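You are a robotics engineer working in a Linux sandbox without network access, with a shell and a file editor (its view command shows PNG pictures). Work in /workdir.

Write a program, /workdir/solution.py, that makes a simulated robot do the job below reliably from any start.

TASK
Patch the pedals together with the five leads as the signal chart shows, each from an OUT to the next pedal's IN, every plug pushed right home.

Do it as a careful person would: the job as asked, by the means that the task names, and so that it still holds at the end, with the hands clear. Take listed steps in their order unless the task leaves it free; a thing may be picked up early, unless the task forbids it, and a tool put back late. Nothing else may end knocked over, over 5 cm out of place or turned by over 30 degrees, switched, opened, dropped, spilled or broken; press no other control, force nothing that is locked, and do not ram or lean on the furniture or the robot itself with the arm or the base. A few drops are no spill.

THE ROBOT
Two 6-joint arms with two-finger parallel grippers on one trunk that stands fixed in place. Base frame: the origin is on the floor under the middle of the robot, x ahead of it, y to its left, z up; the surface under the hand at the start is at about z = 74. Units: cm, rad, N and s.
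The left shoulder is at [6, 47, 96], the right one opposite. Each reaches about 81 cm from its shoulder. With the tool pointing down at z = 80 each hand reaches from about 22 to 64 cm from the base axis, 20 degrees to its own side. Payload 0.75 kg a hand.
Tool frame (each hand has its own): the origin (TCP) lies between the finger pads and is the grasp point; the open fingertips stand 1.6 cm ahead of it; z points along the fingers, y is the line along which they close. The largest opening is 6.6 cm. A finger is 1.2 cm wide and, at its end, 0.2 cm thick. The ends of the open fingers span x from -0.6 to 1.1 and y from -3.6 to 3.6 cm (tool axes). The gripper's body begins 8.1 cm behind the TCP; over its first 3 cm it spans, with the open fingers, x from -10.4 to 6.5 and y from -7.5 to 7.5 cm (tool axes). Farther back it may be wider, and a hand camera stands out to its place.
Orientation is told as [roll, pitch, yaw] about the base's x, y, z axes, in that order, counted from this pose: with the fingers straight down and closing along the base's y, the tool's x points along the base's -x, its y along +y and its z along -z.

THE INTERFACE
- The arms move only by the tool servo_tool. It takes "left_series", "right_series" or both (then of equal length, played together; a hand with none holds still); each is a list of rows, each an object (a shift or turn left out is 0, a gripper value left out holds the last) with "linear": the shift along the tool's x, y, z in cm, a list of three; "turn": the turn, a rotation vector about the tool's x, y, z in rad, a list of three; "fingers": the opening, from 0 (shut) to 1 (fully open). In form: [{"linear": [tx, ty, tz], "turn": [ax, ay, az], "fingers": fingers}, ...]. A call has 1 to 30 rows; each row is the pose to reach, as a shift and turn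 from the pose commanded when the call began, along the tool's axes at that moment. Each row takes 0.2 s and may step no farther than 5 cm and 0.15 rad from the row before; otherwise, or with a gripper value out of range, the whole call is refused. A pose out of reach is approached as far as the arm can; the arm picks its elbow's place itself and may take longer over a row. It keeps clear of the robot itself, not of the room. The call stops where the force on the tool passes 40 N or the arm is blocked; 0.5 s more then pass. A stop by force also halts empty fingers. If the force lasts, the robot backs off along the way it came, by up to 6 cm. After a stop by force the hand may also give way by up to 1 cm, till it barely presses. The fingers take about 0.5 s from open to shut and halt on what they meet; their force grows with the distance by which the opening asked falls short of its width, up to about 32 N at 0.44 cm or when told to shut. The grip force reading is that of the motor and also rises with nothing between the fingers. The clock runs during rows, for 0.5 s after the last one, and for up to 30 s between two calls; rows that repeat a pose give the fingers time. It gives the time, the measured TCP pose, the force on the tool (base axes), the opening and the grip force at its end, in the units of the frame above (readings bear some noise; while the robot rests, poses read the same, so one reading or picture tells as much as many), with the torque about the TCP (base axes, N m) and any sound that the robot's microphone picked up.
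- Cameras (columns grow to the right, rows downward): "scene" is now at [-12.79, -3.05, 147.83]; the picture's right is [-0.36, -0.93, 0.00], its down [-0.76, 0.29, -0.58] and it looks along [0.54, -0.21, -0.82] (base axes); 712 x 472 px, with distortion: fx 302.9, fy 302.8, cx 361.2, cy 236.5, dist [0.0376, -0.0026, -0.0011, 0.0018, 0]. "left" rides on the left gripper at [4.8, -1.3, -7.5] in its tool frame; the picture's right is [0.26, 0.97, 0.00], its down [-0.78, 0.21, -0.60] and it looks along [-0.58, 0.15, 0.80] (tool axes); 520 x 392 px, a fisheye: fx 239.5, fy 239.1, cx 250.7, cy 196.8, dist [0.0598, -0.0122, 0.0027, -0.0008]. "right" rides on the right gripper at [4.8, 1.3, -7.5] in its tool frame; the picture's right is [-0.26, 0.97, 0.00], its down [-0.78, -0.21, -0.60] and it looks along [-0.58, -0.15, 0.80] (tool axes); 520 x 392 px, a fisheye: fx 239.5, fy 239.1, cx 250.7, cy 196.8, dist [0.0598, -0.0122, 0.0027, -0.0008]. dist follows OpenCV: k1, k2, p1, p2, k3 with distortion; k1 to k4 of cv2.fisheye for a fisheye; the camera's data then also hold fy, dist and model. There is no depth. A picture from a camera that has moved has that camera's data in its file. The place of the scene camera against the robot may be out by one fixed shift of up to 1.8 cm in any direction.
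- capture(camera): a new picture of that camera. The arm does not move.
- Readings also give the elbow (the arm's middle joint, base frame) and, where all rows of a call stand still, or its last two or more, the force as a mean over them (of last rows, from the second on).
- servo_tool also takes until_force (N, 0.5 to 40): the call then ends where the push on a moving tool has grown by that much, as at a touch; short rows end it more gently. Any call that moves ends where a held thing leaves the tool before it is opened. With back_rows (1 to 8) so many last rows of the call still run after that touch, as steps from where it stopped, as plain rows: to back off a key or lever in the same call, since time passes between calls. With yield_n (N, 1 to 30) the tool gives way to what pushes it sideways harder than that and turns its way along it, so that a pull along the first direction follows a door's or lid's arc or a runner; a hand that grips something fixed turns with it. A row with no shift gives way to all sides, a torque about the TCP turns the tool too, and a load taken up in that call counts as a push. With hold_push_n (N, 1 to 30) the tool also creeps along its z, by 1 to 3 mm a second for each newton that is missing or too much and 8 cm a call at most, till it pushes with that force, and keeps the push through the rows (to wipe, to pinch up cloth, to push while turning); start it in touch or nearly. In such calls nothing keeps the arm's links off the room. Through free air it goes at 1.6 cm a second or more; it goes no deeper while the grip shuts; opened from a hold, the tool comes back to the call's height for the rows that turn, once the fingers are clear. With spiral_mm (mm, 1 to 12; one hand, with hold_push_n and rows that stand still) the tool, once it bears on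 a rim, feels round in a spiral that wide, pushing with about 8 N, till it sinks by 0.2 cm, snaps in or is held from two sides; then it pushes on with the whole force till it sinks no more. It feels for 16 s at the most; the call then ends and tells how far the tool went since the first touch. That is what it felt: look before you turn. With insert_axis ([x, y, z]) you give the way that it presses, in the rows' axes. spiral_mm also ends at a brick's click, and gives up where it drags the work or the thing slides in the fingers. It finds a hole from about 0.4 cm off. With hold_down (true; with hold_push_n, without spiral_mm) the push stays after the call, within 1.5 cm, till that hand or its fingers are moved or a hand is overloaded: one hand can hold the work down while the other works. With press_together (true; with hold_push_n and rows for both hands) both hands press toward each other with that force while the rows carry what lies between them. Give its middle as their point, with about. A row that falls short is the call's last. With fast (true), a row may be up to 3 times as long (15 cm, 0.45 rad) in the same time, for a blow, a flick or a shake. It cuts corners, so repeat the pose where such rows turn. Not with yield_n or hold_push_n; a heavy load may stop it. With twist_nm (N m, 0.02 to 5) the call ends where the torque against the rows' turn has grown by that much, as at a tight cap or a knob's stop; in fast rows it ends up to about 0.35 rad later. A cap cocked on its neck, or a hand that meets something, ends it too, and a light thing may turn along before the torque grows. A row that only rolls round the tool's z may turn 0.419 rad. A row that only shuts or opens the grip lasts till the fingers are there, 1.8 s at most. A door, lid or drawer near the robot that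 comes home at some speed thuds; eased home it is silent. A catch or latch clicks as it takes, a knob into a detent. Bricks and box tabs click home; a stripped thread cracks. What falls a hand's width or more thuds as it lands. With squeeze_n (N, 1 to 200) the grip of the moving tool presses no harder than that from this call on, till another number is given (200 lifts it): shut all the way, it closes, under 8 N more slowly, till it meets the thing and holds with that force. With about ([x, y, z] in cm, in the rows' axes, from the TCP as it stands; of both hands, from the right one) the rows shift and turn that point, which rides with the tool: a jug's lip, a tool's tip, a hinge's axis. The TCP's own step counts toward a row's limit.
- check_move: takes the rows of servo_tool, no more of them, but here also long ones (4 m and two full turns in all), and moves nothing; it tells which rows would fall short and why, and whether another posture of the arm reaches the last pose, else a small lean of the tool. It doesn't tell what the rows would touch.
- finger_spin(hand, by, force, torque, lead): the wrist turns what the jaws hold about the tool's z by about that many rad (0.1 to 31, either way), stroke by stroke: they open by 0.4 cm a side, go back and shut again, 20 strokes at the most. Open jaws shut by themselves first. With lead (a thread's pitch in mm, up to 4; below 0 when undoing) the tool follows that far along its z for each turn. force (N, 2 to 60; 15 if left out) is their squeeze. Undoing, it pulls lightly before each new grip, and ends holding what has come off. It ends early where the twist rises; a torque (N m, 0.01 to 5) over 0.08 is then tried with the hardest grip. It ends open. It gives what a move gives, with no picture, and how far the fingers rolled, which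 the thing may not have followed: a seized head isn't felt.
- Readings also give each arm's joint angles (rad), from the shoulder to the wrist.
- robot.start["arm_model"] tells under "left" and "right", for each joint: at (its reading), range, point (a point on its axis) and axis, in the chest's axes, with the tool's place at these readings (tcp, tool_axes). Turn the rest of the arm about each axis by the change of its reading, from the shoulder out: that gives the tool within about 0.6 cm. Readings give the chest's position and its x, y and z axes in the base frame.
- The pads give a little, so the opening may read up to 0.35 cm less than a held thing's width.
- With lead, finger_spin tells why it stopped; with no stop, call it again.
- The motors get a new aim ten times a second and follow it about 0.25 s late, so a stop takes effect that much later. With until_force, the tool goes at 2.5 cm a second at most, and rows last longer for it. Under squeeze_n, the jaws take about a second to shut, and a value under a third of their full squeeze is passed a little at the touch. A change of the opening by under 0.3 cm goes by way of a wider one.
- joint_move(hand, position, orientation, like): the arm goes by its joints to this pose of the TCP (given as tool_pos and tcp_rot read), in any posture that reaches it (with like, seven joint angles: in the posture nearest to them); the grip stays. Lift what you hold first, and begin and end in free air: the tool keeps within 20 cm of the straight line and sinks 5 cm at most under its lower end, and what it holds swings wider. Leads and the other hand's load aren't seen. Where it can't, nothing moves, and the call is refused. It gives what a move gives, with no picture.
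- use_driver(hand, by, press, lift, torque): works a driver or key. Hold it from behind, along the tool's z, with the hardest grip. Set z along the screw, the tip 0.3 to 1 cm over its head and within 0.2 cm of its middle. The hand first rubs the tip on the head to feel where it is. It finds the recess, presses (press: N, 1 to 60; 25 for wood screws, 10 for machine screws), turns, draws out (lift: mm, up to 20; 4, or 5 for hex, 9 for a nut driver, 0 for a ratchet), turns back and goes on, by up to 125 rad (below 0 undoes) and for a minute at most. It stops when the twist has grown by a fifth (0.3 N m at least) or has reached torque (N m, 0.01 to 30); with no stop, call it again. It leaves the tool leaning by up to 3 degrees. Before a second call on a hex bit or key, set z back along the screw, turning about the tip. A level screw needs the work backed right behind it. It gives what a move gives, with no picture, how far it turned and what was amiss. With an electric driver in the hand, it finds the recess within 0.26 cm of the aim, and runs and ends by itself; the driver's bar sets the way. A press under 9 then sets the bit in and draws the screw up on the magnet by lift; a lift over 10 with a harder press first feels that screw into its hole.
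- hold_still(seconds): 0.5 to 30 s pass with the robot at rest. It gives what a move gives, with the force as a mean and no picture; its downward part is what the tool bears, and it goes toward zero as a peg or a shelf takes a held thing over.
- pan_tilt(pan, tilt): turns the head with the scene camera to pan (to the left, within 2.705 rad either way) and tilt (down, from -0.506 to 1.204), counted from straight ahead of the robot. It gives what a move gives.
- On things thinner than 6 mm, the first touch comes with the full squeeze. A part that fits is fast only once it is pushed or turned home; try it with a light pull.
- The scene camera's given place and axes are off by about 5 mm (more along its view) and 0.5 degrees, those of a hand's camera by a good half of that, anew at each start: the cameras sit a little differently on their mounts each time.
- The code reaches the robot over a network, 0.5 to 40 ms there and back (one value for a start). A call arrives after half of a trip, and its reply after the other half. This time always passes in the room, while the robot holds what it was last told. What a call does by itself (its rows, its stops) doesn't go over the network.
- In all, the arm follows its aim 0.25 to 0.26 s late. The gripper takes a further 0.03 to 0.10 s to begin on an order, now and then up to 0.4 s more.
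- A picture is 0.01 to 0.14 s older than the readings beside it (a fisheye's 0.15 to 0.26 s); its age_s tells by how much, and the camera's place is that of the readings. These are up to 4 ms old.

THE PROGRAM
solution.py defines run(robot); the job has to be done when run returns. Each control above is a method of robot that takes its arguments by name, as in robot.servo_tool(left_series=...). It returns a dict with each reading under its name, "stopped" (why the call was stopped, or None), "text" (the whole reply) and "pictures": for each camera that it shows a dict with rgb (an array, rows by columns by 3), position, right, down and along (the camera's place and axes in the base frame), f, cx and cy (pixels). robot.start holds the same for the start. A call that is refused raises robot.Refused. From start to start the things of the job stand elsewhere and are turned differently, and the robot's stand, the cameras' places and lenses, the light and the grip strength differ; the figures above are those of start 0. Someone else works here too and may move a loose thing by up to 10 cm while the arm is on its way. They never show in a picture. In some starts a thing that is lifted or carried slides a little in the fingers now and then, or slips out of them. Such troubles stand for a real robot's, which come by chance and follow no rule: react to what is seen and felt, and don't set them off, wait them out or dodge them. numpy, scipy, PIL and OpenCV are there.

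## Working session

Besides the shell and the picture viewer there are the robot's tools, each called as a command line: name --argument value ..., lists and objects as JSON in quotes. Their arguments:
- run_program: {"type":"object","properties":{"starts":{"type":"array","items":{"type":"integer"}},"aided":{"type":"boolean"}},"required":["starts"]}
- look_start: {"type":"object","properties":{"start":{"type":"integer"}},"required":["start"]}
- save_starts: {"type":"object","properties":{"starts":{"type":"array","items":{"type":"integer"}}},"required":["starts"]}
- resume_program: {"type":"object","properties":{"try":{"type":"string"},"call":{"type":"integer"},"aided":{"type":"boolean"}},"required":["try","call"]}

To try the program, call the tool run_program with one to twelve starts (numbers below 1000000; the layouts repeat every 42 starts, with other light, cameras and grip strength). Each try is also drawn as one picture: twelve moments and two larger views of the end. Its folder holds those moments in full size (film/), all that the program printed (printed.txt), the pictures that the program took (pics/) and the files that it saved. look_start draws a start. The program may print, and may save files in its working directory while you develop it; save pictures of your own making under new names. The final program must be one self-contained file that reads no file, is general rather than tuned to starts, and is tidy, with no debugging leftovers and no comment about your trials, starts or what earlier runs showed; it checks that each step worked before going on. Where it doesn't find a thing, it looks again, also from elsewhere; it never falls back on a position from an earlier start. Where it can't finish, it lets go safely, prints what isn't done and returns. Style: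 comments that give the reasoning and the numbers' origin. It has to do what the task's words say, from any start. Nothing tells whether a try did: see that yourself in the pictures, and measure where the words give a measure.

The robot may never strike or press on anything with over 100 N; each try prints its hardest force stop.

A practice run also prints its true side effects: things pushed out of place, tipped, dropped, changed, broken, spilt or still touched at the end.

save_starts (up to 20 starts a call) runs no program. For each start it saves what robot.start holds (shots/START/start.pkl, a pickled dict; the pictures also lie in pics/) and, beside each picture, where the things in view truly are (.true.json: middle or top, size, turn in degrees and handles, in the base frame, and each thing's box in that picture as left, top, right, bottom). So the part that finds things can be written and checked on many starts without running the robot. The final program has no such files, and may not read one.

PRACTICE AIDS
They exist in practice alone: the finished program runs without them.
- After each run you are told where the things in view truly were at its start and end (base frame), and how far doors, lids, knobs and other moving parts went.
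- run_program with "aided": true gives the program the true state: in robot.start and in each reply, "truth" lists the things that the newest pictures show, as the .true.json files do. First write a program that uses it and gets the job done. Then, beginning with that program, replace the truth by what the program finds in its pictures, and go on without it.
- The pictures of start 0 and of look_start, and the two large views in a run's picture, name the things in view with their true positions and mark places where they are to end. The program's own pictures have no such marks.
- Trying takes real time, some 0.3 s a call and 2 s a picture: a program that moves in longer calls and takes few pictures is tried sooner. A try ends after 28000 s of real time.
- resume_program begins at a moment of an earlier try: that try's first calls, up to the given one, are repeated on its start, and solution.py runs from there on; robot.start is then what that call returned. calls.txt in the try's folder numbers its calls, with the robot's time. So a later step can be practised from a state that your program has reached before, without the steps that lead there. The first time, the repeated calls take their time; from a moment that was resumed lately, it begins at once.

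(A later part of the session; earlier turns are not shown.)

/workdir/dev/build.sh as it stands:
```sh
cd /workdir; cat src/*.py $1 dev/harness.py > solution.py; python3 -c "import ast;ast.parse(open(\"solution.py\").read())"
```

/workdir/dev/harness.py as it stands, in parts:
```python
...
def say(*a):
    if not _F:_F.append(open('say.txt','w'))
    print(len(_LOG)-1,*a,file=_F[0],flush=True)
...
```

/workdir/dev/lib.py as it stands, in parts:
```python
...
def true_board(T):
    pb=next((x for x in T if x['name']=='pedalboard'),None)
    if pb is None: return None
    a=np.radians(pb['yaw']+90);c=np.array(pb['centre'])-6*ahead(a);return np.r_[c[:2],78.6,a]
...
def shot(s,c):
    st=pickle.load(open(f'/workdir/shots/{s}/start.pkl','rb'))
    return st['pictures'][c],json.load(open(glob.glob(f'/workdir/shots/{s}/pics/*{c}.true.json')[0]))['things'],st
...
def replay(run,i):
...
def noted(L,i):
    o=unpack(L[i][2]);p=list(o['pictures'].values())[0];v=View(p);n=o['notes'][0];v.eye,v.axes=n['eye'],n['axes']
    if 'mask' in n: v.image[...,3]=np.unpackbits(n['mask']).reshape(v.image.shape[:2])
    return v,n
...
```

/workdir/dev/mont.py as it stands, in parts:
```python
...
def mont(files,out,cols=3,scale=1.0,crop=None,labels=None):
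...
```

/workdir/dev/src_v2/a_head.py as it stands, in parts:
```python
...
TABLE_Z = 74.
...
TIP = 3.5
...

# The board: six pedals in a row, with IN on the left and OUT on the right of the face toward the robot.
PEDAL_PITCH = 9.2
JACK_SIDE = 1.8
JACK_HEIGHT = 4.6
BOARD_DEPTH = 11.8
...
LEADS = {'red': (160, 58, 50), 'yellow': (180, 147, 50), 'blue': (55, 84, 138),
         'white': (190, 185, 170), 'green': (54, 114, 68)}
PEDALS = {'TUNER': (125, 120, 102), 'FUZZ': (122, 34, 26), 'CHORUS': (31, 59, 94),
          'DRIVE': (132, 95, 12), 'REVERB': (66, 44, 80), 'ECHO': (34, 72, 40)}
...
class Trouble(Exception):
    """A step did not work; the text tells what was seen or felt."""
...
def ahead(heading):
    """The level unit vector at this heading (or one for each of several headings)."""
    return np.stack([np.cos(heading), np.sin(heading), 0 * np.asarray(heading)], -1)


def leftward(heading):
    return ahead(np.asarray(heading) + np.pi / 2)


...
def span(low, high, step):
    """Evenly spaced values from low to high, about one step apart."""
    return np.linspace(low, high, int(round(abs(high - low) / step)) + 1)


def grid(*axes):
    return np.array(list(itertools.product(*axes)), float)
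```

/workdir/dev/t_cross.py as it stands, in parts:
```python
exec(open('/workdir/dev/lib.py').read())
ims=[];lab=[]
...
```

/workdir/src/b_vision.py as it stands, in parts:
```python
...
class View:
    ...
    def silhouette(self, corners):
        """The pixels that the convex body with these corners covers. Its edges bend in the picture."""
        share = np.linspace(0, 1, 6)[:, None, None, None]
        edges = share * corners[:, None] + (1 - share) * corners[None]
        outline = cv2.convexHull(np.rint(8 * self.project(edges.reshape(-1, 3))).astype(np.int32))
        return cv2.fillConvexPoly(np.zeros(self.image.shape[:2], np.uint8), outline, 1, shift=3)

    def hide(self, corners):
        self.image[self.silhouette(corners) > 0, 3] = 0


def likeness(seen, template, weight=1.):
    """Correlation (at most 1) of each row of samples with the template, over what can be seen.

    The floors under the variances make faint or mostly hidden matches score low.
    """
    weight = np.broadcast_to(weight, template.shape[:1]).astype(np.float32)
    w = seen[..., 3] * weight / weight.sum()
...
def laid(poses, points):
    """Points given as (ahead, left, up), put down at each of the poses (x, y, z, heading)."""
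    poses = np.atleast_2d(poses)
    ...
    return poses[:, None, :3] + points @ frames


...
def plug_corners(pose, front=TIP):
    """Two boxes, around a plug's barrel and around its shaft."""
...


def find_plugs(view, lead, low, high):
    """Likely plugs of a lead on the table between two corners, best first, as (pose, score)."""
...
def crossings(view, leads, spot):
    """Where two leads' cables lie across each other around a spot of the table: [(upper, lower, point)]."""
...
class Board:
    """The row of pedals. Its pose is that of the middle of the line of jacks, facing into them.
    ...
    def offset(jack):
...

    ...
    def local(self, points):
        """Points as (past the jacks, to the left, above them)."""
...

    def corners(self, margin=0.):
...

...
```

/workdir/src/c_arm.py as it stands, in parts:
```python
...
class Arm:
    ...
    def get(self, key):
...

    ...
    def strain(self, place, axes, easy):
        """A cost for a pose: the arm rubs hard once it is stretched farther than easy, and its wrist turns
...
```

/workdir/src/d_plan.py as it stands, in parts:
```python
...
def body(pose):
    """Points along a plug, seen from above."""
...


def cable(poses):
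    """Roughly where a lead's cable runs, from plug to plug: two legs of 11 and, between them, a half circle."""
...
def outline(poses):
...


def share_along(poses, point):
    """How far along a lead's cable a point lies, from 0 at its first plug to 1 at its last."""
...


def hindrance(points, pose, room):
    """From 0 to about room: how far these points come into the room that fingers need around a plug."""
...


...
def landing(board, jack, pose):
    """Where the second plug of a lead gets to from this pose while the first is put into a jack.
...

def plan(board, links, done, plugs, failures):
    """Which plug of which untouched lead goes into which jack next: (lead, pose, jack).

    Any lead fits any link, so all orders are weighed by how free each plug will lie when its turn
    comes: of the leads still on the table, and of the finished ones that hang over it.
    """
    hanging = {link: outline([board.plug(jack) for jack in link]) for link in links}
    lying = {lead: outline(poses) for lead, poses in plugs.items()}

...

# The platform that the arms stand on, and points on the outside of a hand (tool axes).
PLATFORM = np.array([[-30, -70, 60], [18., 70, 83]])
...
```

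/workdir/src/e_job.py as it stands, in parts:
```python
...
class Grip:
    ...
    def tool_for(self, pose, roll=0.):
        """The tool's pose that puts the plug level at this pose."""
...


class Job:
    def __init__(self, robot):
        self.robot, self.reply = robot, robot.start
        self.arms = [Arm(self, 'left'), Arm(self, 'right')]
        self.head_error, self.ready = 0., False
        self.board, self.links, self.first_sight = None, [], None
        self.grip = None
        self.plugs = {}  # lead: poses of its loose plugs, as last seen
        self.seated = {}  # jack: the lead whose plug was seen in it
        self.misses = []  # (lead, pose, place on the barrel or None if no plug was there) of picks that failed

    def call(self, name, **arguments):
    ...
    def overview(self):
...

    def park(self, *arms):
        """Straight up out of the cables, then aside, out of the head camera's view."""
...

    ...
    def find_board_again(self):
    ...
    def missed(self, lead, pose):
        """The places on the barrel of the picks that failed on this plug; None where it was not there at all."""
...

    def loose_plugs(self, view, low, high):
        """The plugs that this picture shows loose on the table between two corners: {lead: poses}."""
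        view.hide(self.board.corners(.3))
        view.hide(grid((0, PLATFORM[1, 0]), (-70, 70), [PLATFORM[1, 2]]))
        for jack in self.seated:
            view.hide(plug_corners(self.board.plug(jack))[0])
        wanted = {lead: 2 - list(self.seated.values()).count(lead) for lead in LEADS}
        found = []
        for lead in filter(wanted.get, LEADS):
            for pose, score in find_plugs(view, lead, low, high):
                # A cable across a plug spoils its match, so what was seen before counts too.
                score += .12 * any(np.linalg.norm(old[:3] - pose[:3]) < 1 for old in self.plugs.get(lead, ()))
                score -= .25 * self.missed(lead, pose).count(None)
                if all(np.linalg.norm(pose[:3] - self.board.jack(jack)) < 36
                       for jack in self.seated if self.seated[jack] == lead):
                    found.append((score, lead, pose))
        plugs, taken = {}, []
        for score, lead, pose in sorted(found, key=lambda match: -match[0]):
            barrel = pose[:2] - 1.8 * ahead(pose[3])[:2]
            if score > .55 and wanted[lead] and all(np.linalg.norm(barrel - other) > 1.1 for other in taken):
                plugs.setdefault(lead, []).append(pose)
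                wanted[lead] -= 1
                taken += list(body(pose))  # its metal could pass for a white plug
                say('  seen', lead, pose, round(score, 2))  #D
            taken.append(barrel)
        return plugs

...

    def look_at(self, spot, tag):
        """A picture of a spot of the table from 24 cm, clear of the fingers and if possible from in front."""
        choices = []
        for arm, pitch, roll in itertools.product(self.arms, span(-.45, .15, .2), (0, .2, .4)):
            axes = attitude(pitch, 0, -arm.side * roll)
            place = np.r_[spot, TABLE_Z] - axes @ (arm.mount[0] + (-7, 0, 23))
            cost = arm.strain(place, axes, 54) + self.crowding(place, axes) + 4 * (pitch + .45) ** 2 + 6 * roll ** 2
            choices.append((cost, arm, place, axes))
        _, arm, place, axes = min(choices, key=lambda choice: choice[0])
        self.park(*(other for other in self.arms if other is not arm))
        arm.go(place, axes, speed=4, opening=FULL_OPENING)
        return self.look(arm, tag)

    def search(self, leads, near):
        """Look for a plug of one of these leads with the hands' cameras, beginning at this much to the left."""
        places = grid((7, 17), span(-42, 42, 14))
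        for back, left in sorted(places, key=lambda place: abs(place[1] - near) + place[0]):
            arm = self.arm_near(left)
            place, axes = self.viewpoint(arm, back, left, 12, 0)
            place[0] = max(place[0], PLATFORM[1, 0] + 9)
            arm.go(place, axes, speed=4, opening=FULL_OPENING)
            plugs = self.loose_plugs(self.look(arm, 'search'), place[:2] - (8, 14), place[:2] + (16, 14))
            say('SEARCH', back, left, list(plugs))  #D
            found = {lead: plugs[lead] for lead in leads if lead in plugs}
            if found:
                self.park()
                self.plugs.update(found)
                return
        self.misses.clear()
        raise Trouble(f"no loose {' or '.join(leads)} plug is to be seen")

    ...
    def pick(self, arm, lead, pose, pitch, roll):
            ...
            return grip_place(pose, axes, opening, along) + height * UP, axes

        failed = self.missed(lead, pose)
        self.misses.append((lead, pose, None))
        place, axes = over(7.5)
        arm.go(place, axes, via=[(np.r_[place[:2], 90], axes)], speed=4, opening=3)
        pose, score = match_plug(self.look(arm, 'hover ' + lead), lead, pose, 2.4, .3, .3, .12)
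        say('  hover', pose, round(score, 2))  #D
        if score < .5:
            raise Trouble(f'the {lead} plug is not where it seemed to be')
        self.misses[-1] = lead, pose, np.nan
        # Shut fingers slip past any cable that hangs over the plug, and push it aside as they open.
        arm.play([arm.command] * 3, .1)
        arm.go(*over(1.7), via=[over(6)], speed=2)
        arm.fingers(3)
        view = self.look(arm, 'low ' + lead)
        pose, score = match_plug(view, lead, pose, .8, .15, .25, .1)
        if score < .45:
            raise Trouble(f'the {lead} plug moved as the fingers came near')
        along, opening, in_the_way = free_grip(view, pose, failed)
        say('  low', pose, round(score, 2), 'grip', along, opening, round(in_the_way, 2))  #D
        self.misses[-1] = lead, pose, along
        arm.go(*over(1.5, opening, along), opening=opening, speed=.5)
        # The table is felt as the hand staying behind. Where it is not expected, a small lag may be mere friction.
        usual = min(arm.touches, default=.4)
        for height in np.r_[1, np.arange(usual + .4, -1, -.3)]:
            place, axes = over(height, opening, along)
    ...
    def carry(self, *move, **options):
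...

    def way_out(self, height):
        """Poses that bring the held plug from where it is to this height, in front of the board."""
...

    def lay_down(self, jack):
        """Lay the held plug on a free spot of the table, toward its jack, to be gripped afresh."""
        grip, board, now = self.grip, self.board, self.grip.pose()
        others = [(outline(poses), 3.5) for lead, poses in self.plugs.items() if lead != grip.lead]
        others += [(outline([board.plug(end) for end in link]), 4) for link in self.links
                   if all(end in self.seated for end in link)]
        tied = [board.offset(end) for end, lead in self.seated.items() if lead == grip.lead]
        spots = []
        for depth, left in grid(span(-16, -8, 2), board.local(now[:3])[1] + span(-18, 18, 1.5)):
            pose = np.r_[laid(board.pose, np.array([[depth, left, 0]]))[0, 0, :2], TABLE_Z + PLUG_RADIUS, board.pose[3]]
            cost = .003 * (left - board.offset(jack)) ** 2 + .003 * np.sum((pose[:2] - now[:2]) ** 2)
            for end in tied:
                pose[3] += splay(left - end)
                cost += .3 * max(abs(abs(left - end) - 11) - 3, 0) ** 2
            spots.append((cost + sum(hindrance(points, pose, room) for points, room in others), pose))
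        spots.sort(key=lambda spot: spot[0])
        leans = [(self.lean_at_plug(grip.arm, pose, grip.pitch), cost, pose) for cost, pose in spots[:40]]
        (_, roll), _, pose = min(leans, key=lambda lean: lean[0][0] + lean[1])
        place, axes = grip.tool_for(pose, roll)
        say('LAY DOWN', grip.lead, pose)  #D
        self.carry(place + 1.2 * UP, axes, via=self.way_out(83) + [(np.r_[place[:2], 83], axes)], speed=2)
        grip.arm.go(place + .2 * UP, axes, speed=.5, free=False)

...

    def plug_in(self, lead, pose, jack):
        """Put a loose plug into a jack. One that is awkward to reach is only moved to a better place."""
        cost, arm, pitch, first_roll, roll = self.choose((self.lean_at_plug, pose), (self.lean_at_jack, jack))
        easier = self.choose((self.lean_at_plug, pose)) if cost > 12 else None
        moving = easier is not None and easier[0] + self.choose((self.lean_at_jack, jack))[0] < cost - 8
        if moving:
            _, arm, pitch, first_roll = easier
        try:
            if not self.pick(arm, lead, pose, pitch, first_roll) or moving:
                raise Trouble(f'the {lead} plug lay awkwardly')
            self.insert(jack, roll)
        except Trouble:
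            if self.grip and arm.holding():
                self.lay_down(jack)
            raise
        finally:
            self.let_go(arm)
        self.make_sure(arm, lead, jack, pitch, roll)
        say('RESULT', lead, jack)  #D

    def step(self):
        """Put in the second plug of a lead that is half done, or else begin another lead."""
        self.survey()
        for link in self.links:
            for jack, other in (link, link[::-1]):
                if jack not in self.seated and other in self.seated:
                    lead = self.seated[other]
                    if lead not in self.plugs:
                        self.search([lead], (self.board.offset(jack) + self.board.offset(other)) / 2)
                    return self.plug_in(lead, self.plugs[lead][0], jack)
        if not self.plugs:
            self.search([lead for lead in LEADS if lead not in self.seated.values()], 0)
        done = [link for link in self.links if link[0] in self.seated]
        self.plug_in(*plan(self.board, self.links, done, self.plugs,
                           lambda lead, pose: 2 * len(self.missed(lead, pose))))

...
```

View /workdir/tmp/a.png

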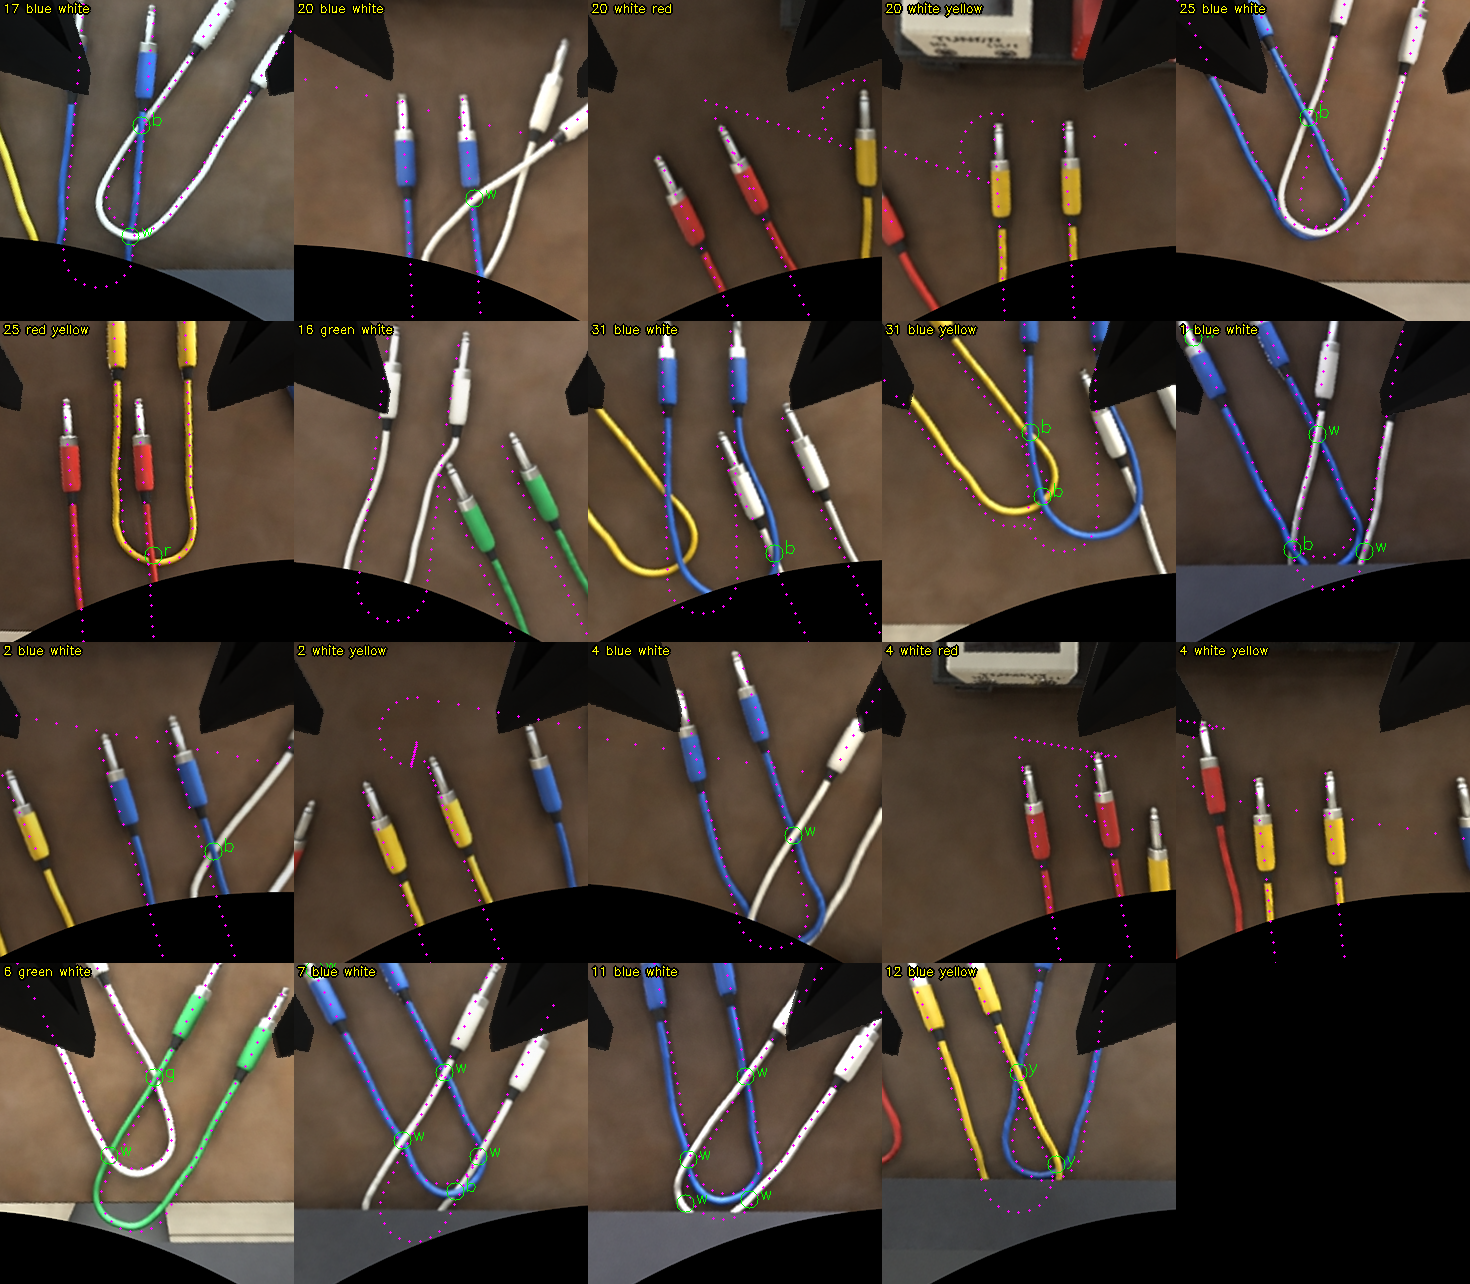

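```bash
cd /workdir && python3 - <<'E'
p='src/d_plan.py';s=open(p).read()
old=s[s.index('def plan('):s.index('# The platform that')]
new='''def hoisting_place(board, jack, first, second):
    """Where a lead that hangs by its first plug is let down: before the jack, on its second plug's own side."""
    side = np.copysign(1, (second[:3] - first[:3]) @ leftward(first[3]))
    return np.r_[laid(board.pose, np.array([[-12.5, board.offset(jack) + 9.5 * side, 0]]))[0, 0], board.pose[3]]


def plan(board, links, done, plugs, crossed, tangled, failures):
    """Which plug of which untouched lead goes into which jack next: (lead, pose, jack, hoisting place or None).

    Any lead fits any link, so all orders are weighed by how free each plug will lie when its turn
    comes: of the leads still on the table, and of the finished ones that hang over it. Tangled leads
    are hoisted clear of the table; the others are drawn across it.
    """
    hanging = {link: outline([board.plug(jack) for jack in link]) for link in links}
    lying = {lead: outline(poses) for lead, poses in plugs.items()}

    def snag(lead, plug, other):
        """A lead that lies on the lifted one slides off if it crosses near the tail, or near an end of its own."""
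        shares = [abs(1 - plug - share_along(plugs[lead], point)) + .5 - abs(share_along(plugs[other], point) - .5)
                  for upper, lower, point in crossed if (upper, lower) == (other, lead)]
        return 20 * max(shares, default=0) ** 2

    @functools.cache
    def costs(lead, plug, link, jack):
        """The cost of this start in itself, and what each other lead and each other link adds to it."""
        first, second = plugs[lead][plug], plugs[lead][plug - 1]
        side = (second[:3] - first[:3]) @ leftward(first[3])
        if lead in tangled:
            second = hoisting_place(board, jack, first, second)
        left, other_left = (board.local(pose[:3])[1] - board.offset(jack) for pose in (first, second))
        landed = landing(board, jack, second)
        wrong_side = other_left * (board.offset(sum(link) - jack) - board.offset(jack)) < 0
        twisted = other_left * side <= 0
        own = .003 * left ** 2 + .2 * np.clip(9 - abs(other_left), 0, 5) ** 2 + 3 * wrong_side + 3 * twisted
        dragged = [second + (landed - second) * share for share in (.33, .67)]

        def added(points, room):
            return (hindrance(points, first, room) + hindrance(points, landed, room + .5)
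                    + .4 * max(hindrance(points, pose, room) for pose in dragged))

        return own + failures(lead, first), {
            **{other: added(lying[other], 2.5) + snag(lead, plug, other) for other in lying},
            **{other: added(hanging[other], 3.5) for other in links}}

    @functools.cache
    def best(leads, hung):
        choices = []
        for lead, link in itertools.product(leads, set(links) - hung):
            rest = best(leads - {lead}, hung | {link})[0]
            for plug, jack in itertools.product(range(len(plugs[lead])), link):
                own, added = costs(lead, plug, link, jack)
                choices.append((rest + own + sum(added[other] for other in (leads - {lead}) | hung), lead, plug, jack))
        return min(choices, default=(0.,))

    cost, lead, plug, jack = best(frozenset(plugs), frozenset(done))
    first, second = plugs[lead][plug], plugs[lead][plug - 1]
    say('plan', round(cost, 1), lead, plug, jack, 'HOIST' if lead in tangled else '', 'snag', [round(snag(lead, plug, o), 1) for o in plugs])  #D
    return lead, first, jack, hoisting_place(board, jack, first, second) if lead in tangled else None


'''
s=s.replace(old,new);open(p,'w').write(s)

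p='src/e_job.py';s=open(p).read()
s=s.replace("""        self.seated = {}  # jack: the lead whose plug was seen in it
""","""        self.seated = {}  # jack: the lead whose plug was seen in it
        self.tangled = set()  # the leads that have been seen to cross another
""")
old=s[s.index('    def loose_plugs('):s.index('    def look_at(')]
new='''    def hide_fixtures(self, view):
        view.hide(self.board.corners(.3))
        view.hide(grid((0, PLATFORM[1, 0]), (-70, 70), [PLATFORM[1, 2]]))
        for jack in self.seated:
            view.hide(plug_corners(self.board.plug(jack))[0])

    def loose_plugs(self, view, low, high):
        """The plugs that this picture shows loose on the table between two corners: {lead: poses}."""
        self.hide_fixtures(view)
        ends = {lead: [self.board.plug(jack) for jack in self.seated if self.seated[jack] == lead] for lead in LEADS}
        found = []
        for lead in LEADS:
            for pose, score in find_plugs(view, lead, low, high) if len(ends[lead]) < 2 else ():
                # A cable across a plug spoils its match, so what was seen before counts too.
                score += .12 * any(np.linalg.norm(old[:3] - pose[:3]) < 1 for old in self.plugs.get(lead, ()))
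                found.append((score - .25 * self.missed(lead, pose).count(None), lead, pose))
        plugs, taken = {}, []
        for score, lead, pose in sorted(found, key=lambda match: -match[0]):
            barrel = pose[:2] - 1.8 * ahead(pose[3])[:2]
            if (score > .6 and len(ends[lead]) < 2 and all(np.linalg.norm(barrel - other) > 1.1 for other in taken)
                    and all(np.linalg.norm(pose[:3] - end[:3]) < LEAD_LENGTH for end in ends[lead])):
                plugs.setdefault(lead, []).append(pose)
                ends[lead].append(pose)
                taken += list(body(pose))  # its metal could pass for a white plug
                say('  seen', lead, pose, round(score, 2))  #D
            taken.append(barrel)
        return plugs

    def survey(self):
        view = self.find_board_again()
        x, y = self.board.pose[:2]
        self.plugs = self.loose_plugs(view, (PLATFORM[1, 0] - 1, y - 56), (x + BOARD_DEPTH + 2, y + 56))

'''
s=s.replace(old,new)
s=s.replace('''    def search(self, leads, near):''','''    def find_crossings(self):
        """Where loose leads lie across each other. Which is on top only shows in a hand's picture."""
        found = []
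        for pair in itertools.combinations([lead for lead in self.plugs if len(self.plugs[lead]) == 2], 2):
            first, second = (outline(self.plugs[lead]) for lead in pair)
            near = np.linalg.norm(first[:, None] - second, axis=-1) < 2
            if near.any():
                points = np.vstack([first[near.any(1)], second[near.any(0)]])
                spot = (points.min(0) + points.max(0)) / 2
                view = self.look_at(spot, 'cross')
                self.hide_fixtures(view)
                found += [(upper, lower, point) for upper, lower, point in crossings(view, pair, spot)
                          if all(np.linalg.norm(cable(self.plugs[lead]) - point, axis=1).min() < 3.2 for lead in pair)]
                say('CROSS', pair, [(u, p.round(1)) for u, l, p in found if {u, l} == {*pair}])  #D
        self.tangled.update(lead for crossing in found for lead in crossing[:2])
        self.park()
        return found

    def search(self, leads, near):''')
s=s.replace('''    def lay_down(self, jack):''','''    def hoist(self, spot):
        """Draw the held lead up out of the others till all of it hangs free, and let it down over a spot."""
        grip, arm = self.grip, self.grip.arm

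        def over(pose, height):
            leans = [(roll, grip.tool_for(np.r_[pose[:2], height, pose[3]], -arm.side * roll)) for roll in span(0, .9, .15)]
            return min(leans, key=lambda lean: arm.strain(*lean[1], 54) + 5 * lean[0] ** 2)[1]

        via, top = self.way_out(83), TABLE_Z + LEAD_LENGTH + TIP
        start = np.r_[via[-1][0], grip.pose()[3]]
        self.carry(*over(start, top), via=via + [over(start, 92), over(start, 102)], speed=2)
        self.overview()  #D
        self.carry(*over(spot, top), speed=2)
        self.overview()  #D
        self.carry(*over(spot, 85), via=[over(spot, 102), over(spot, 92)], speed=2)
        self.overview()  #D

    def lay_down(self, jack):''')
s=s.replace("def plug_in(self, lead, pose, jack):","def plug_in(self, lead, pose, jack, hoisting_place=None):")
s=s.replace("""lay awkwardly')
            self.insert""","""lay awkwardly')
            if hoisting_place is not None:
                self.hoist(hoisting_place)
            self.insert""")
s=s.replace("self.plug_in(*plan(self.board, self.links, done, self.plugs,\n","self.plug_in(*plan(self.board, self.links, done, self.plugs, self.find_crossings(), self.tangled,\n")
s=s.replace("""        if score < .5:
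            raise Trouble(f'the {lead} plug is not where""","""        if score < .58:
            raise Trouble(f'the {lead} plug is not where""")
s=s.replace("""        if score < .45:
            raise Trouble(f'the {lead} plug moved""","""        if score < .52:
            raise Trouble(f'the {lead} plug moved""")
open(p,'w').write(s)
p='src/a_head.py';s=open(p).read()
s=s.replace("""is home

# The board""","""is home
LEAD_LENGTH = 34.  # from the middle of one plug to that of the other

# The board""")
open(p,'w').write(s)
E
sh dev/build.sh; cat dev/sum.py; grep -n "REP" runs/018_start44/say.txt | head -12
```

```text
import sys,glob,re
for d in sorted(glob.glob('runs/'+sys.argv[1]+'*')):
    try: L=open(d+'/say.txt').read().split('\n')
    except Exception as e: print(d,e);continue
    res=[l for l in L if 'RESULT' in l];b=[l for l in L if ' board ' in l[:12]]
    print('==',d[5:],'results',len(res),'snaps',sum('heard: snap' in l for l in L),'| last',b[-1][:48] if b else '')
    for l in L:
        if re.search(r'TROUBLE|RIM|NOT HOME|NOT SEEN|LAY DOWN|SEARCH|Traceback|Error|SLID|  \| (?!heard: snap$)',l): print('   ',l[:170])
29:33 REP gaps [(-0.7, 'blue', 'white'), (4.6, 'yellow', 'red'), (6.9, 'blue', 'yellow'), (11.4, 'yellow', 'white')]
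44:50 REP start w 44.1 -8.3 74.6 h-35 t90 | w 42.0 -11.5 74.7 h-30 t90 | b 38.9 7.0 74.6 h16 t90 | b 40.1 2.0 74.6 h16 t89 |
46:52 REP up90 w 45.9 -7.5 74.7 h-26 t90 | w 41.9 -11.5 89.9 h-31 t89 | b 38.9 7.0 74.6 h19 t90 | b 40.8 -2.7 74.7 h9 t82 |
48:54 REP up100 w 45.2 -7.1 74.7 h158 t83 | w 41.9 -11.7 100.2 h-30 t90 | b 38.8 7.2 74.7 h37 t90 | b 43.9 -4.6 75.3 h19 t72 |
50:56 REP up107 w 41.0 -6.8 76.6 h128 t43 | w 41.7 -11.4 106.9 h-30 t90 | b 38.6 7.5 74.6 h40 t90 | b 42.8 -5.0 79.9 h13 t84 |
52:58 REP aside w 23.5 -23.5 77.5 h145 t4 | w 34.7 -23.6 107.3 h-1 t90 | b 39.1 6.7 74.6 h34 t90 | b 40.5 -10.4 74.6 h-15 t90 |
54:60 REP down w 26.9 -24.1 74.8 h-42 t82 | w 34.7 -23.6 85.2 h-1 t90 | b 39.1 6.7 74.6 h34 t90 | b 40.5 -10.4 74.6 h-15 t90 |
57:64 REP end w 32.0 -18.9 74.6 h35 t90 | w 39.2 -32.1 74.7 h3 t88 | b 39.1 6.7 74.6 h34 t90 | b 40.5 -10.4 74.6 h-15 t90 |
```

```bash
cd /workdir && sed -i 's/^LEAD_LENGTH = 34\.  # .*/LEAD_LENGTH = 37.  # from the middle of one plug to that of the other/' src/a_head.py && sed -i 's/TABLE_Z + LEAD_LENGTH + TIP/TABLE_Z + LEAD_LENGTH/' src/e_job.py && sh dev/build.sh && python3 - <<'E'
exec(open('dev/lib.py').read())
print([int(true_board(shot(s,'scene')[1])[0]) for s in range(42) if true_board(shot(s,'scene')[1]) is not None])
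# offline check of the new planning path
names=list(PEDALS);order=[0,2,1,3,5,4];links=[(2*a+1,2*b) for a,b in zip(order,order[1:])]
say=lambda *a:print(*a) if a[0] in('plan','CROSS') else None
for r in ('019_start91','019_start85','019_start73','019_start90'):
    J,L=replay(r,10**4)
    C=[i for i,(n,k,o) in enumerate(L) if n=='capture' and o.get('notes') and o['notes'][0]['tag'].startswith('cross')]
    V=[noted(L,i) for i in C];J.board=Board(V[0][1]['board'],names);J.links=links;J.plugs=L[C[0]][2]['notes'][1]['plugs']
    J.park=lambda *a:None
    J.look_at=lambda spot,tag:min(zip(C,V),key=lambda c:np.linalg.norm(L[c[0]][2]['notes'][1]['spot']-spot))[1][0]
    t=time.time();print(r,plan(J.board,links,[],J.plugs,J.find_crossings(),J.tangled,lambda *a:0),time.time()-t)
E
```

```text
[42, 43, 51, 42, 44, 53, 48, 42, 54, 50, 50, 45, 43, 44, 45, 50, 50, 44, 50, 52, 51, 50, 49, 49, 44, 48, 44, 49, 53, 54, 43, 50, 49, 43, 50, 53, 43, 48, 50, 50, 50, 51]
CROSS ('blue', 'white') []
CROSS ('red', 'yellow') []
plan 3.5 blue 0 3  snag [0, 0, 0, 0, 0]
019_start91 ('blue', array([33.04, 11.16, 74.65,  0.47]), 3, None) 1.1181726455688477
CROSS ('blue', 'white') []
plan 2.7 yellow 0 5  snag [0, 0, 0, 0, 0]
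019_start85 ('yellow', array([35.37, 20.44, 74.65, -0.22]), 5, None) 0.735581636428833
CROSS ('blue', 'white') []
CROSS ('blue', 'yellow') [('blue', array([33.4, 13.9]))]
plan 4.1 blue 1 7 HOIST snag [0, 0, 0, 0, 0]
019_start73 ('blue', array([42.59, 14.31, 74.65,  0.01]), 7, array([37.85, -4.27, 78.6 , -0.01])) 1.0881884098052979
CROSS ('green', 'white') [('green', array([29.2, -5.5]))]
plan 4.6 blue 0 3  snag [0, 0, 0, 0, 0]
019_start90 ('blue', array([43.04, 16.23, 74.65,  0.06]), 3, None) 0.7825243473052979
```

```bash
cd /workdir && python3 - <<'E'
p='src/b_vision.py';s=open(p).read()
s=s.replace('''        self.image[self.silhouette(corners) > 0, 3] = 0
''','''        self.image[self.silhouette(corners) > 0, 3] = 0

    def hide_long(self, corners):
        """Hide a box that is long from left to right slice by slice, as its outline is not convex in a fisheye."""
        ends = corners[np.argsort(corners[:, 1])].reshape(2, -1, 3)
        faces = np.linspace(*(end[np.lexsort(end.T[::2])] for end in ends), 13)
        for near, far in zip(faces, faces[1:]):
            self.hide(np.vstack([near, far]))
''')
open(p,'w').write(s)
p='src/e_job.py';s=open(p).read()
s=s.replace('''        view.hide(self.board.corners(.3))
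        view.hide(grid((0, PLATFORM[1, 0]), (-70, 70), [PLATFORM[1, 2]]))
''','''        view.hide_long(self.board.corners(.3))
        view.hide_long(grid((8, PLATFORM[1, 0]), PLATFORM[:, 1], [PLATFORM[1, 2]]))
''')
open(p,'w').write(s)
E
cat > dev/t_x2.py <<'E'
exec(open('dev/lib.py').read())
names=list(PEDALS);order=[0,2,1,3,5,4];links=[(2*a+1,2*b) for a,b in zip(order,order[1:])]
say=lambda *a:print(*a) if a[0] in('plan','CROSS') else None
ims=[]
for r in ('019_start91','019_start85','019_start73','019_start90','019_start95','019_start96','019_start143','019_start151'):
    J,L=replay(r,10**4)
    C=[i for i,(n,k,o) in enumerate(L) if n=='capture' and o.get('notes') and o['notes'][0]['tag'].startswith('cross')]
    V=[noted(L,i) for i in C];J.board=Board(V[0][1]['board'],names);J.links=links;J.plugs=L[C[0]][2]['notes'][1]['plugs']
    J.park=lambda *a:None
    J.look_at=lambda spot,tag:min(zip(C,V),key=lambda c:np.linalg.norm(L[c[0]][2]['notes'][1]['spot']-spot))[1][0]
    t=time.time();print(r,plan(J.board,links,[],J.plugs,J.find_crossings(),J.tangled,lambda *a:0),time.time()-t)
    v=V[0][0];im=v.lens['rgb'][...,::-1].copy();im[v.image[...,3]<.5,2]=160;ims.append(im)
mont(ims,'tmp/a.png',4,.7)
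E
python3 dev/t_x2.py
```

```text
CROSS ('blue', 'white') [('white', array([26.2,  1.7])), ('white', array([20. , -0.9])), ('white', array([20.9,  5. ])), ('blue', array([17.3,  0.9]))]
CROSS ('red', 'yellow') []
plan 15.1 white 1 7 HOIST snag [np.float64(11.6), 0, 0, 0, 0]
019_start91 ('white', array([31.46, -0.63, 74.65, -0.42]), 7, array([29.75, -7.  , 78.6 , -0.02])) 1.2810184955596924
CROSS ('blue', 'white') [('white', array([25.1,  2.9])), ('white', array([16.3, -0.6])), ('blue', array([16.6,  4.8]))]
plan 15.1 white 0 10 HOIST snag [np.float64(11.6), 0, 0, 0, 0]
019_start85 ('white', array([30.93, -3.19, 74.65, -0.19]), 10, array([30.13,  1.6 , 78.6 , -0.04])) 0.8688466548919678
CROSS ('blue', 'white') [('blue', array([28.8,  5.9]))]
CROSS ('blue', 'yellow') [('blue', array([28.6, 13. ])), ('blue', array([33.4, 13.9]))]
plan 3.4 blue 1 7 HOIST snag [0, 0, 0, 0, 0]
019_start73 ('blue', array([42.59, 14.31, 74.65,  0.01]), 7, array([37.85, -4.27, 78.6 , -0.01])) 1.151503324508667
CROSS ('green', 'white') [('green', array([29.2, -5.5])), ('white', array([23.4, -2. ]))]
plan 5.7 white 0 7 HOIST snag [0, np.float64(2.3), 0, 0, 0]
019_start90 ('white', array([37.91,  4.84, 74.65,  0.45]), 7, array([36.53, -4.11, 78.6 , -0.02])) 0.905601978302002
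CROSS ('blue', 'white') [('white', array([16.3,  9.3])), ('white', array([19.4, 13.7])), ('white', array([25.6,  9.3])), ('white', array([16.3, 14. ]))]
plan 3.1 white 0 7 HOIST snag [0, 0, 0, 0, 0]
019_start95 ('white', array([32.12,  4.8 , 74.65, -0.61]), 7, array([31.23,  3.87, 78.6 , -0.07])) 0.7943904399871826
CROSS ('blue', 'yellow') [('yellow', array([24.7,  3. ])), ('yellow', array([17.8, -0. ]))]
plan 4.8 white 1 10  snag [0, 0, 0, 0, 0]
019_start96 ('white', array([ 35.94, -17.67,  74.65,  -0.16]), 10, None) 0.8610589504241943
CROSS ('blue', 'white') [('blue', array([27.2, -5.5])), ('white', array([18.9, -4.7]))]
plan 4.6 white 1 10 HOIST snag [np.float64(1.1), 0, 0, 0, 0]
019_start143 ('white', array([ 33.39, -16.24,  74.65,  -0.58]), 10, array([ 33.1 , -13.59,  78.6 ,   0.05])) 0.8473455905914307
CROSS ('blue', 'white') [('blue', array([ 32.1, -12.6]))]
CROSS ('red', 'yellow') [('red', array([25.7,  6.7]))]
plan 2.7 red 1 4 HOIST snag [0, 0, 0, 0, 0]
019_start151 ('red', array([34.19,  7.58, 74.65,  0.07]), 4, array([36.94, 12.94, 78.6 ,  0.02])) 1.1655340194702148
```

```bash
cd /workdir && sh dev/build.sh
```

```text
(no output)
```

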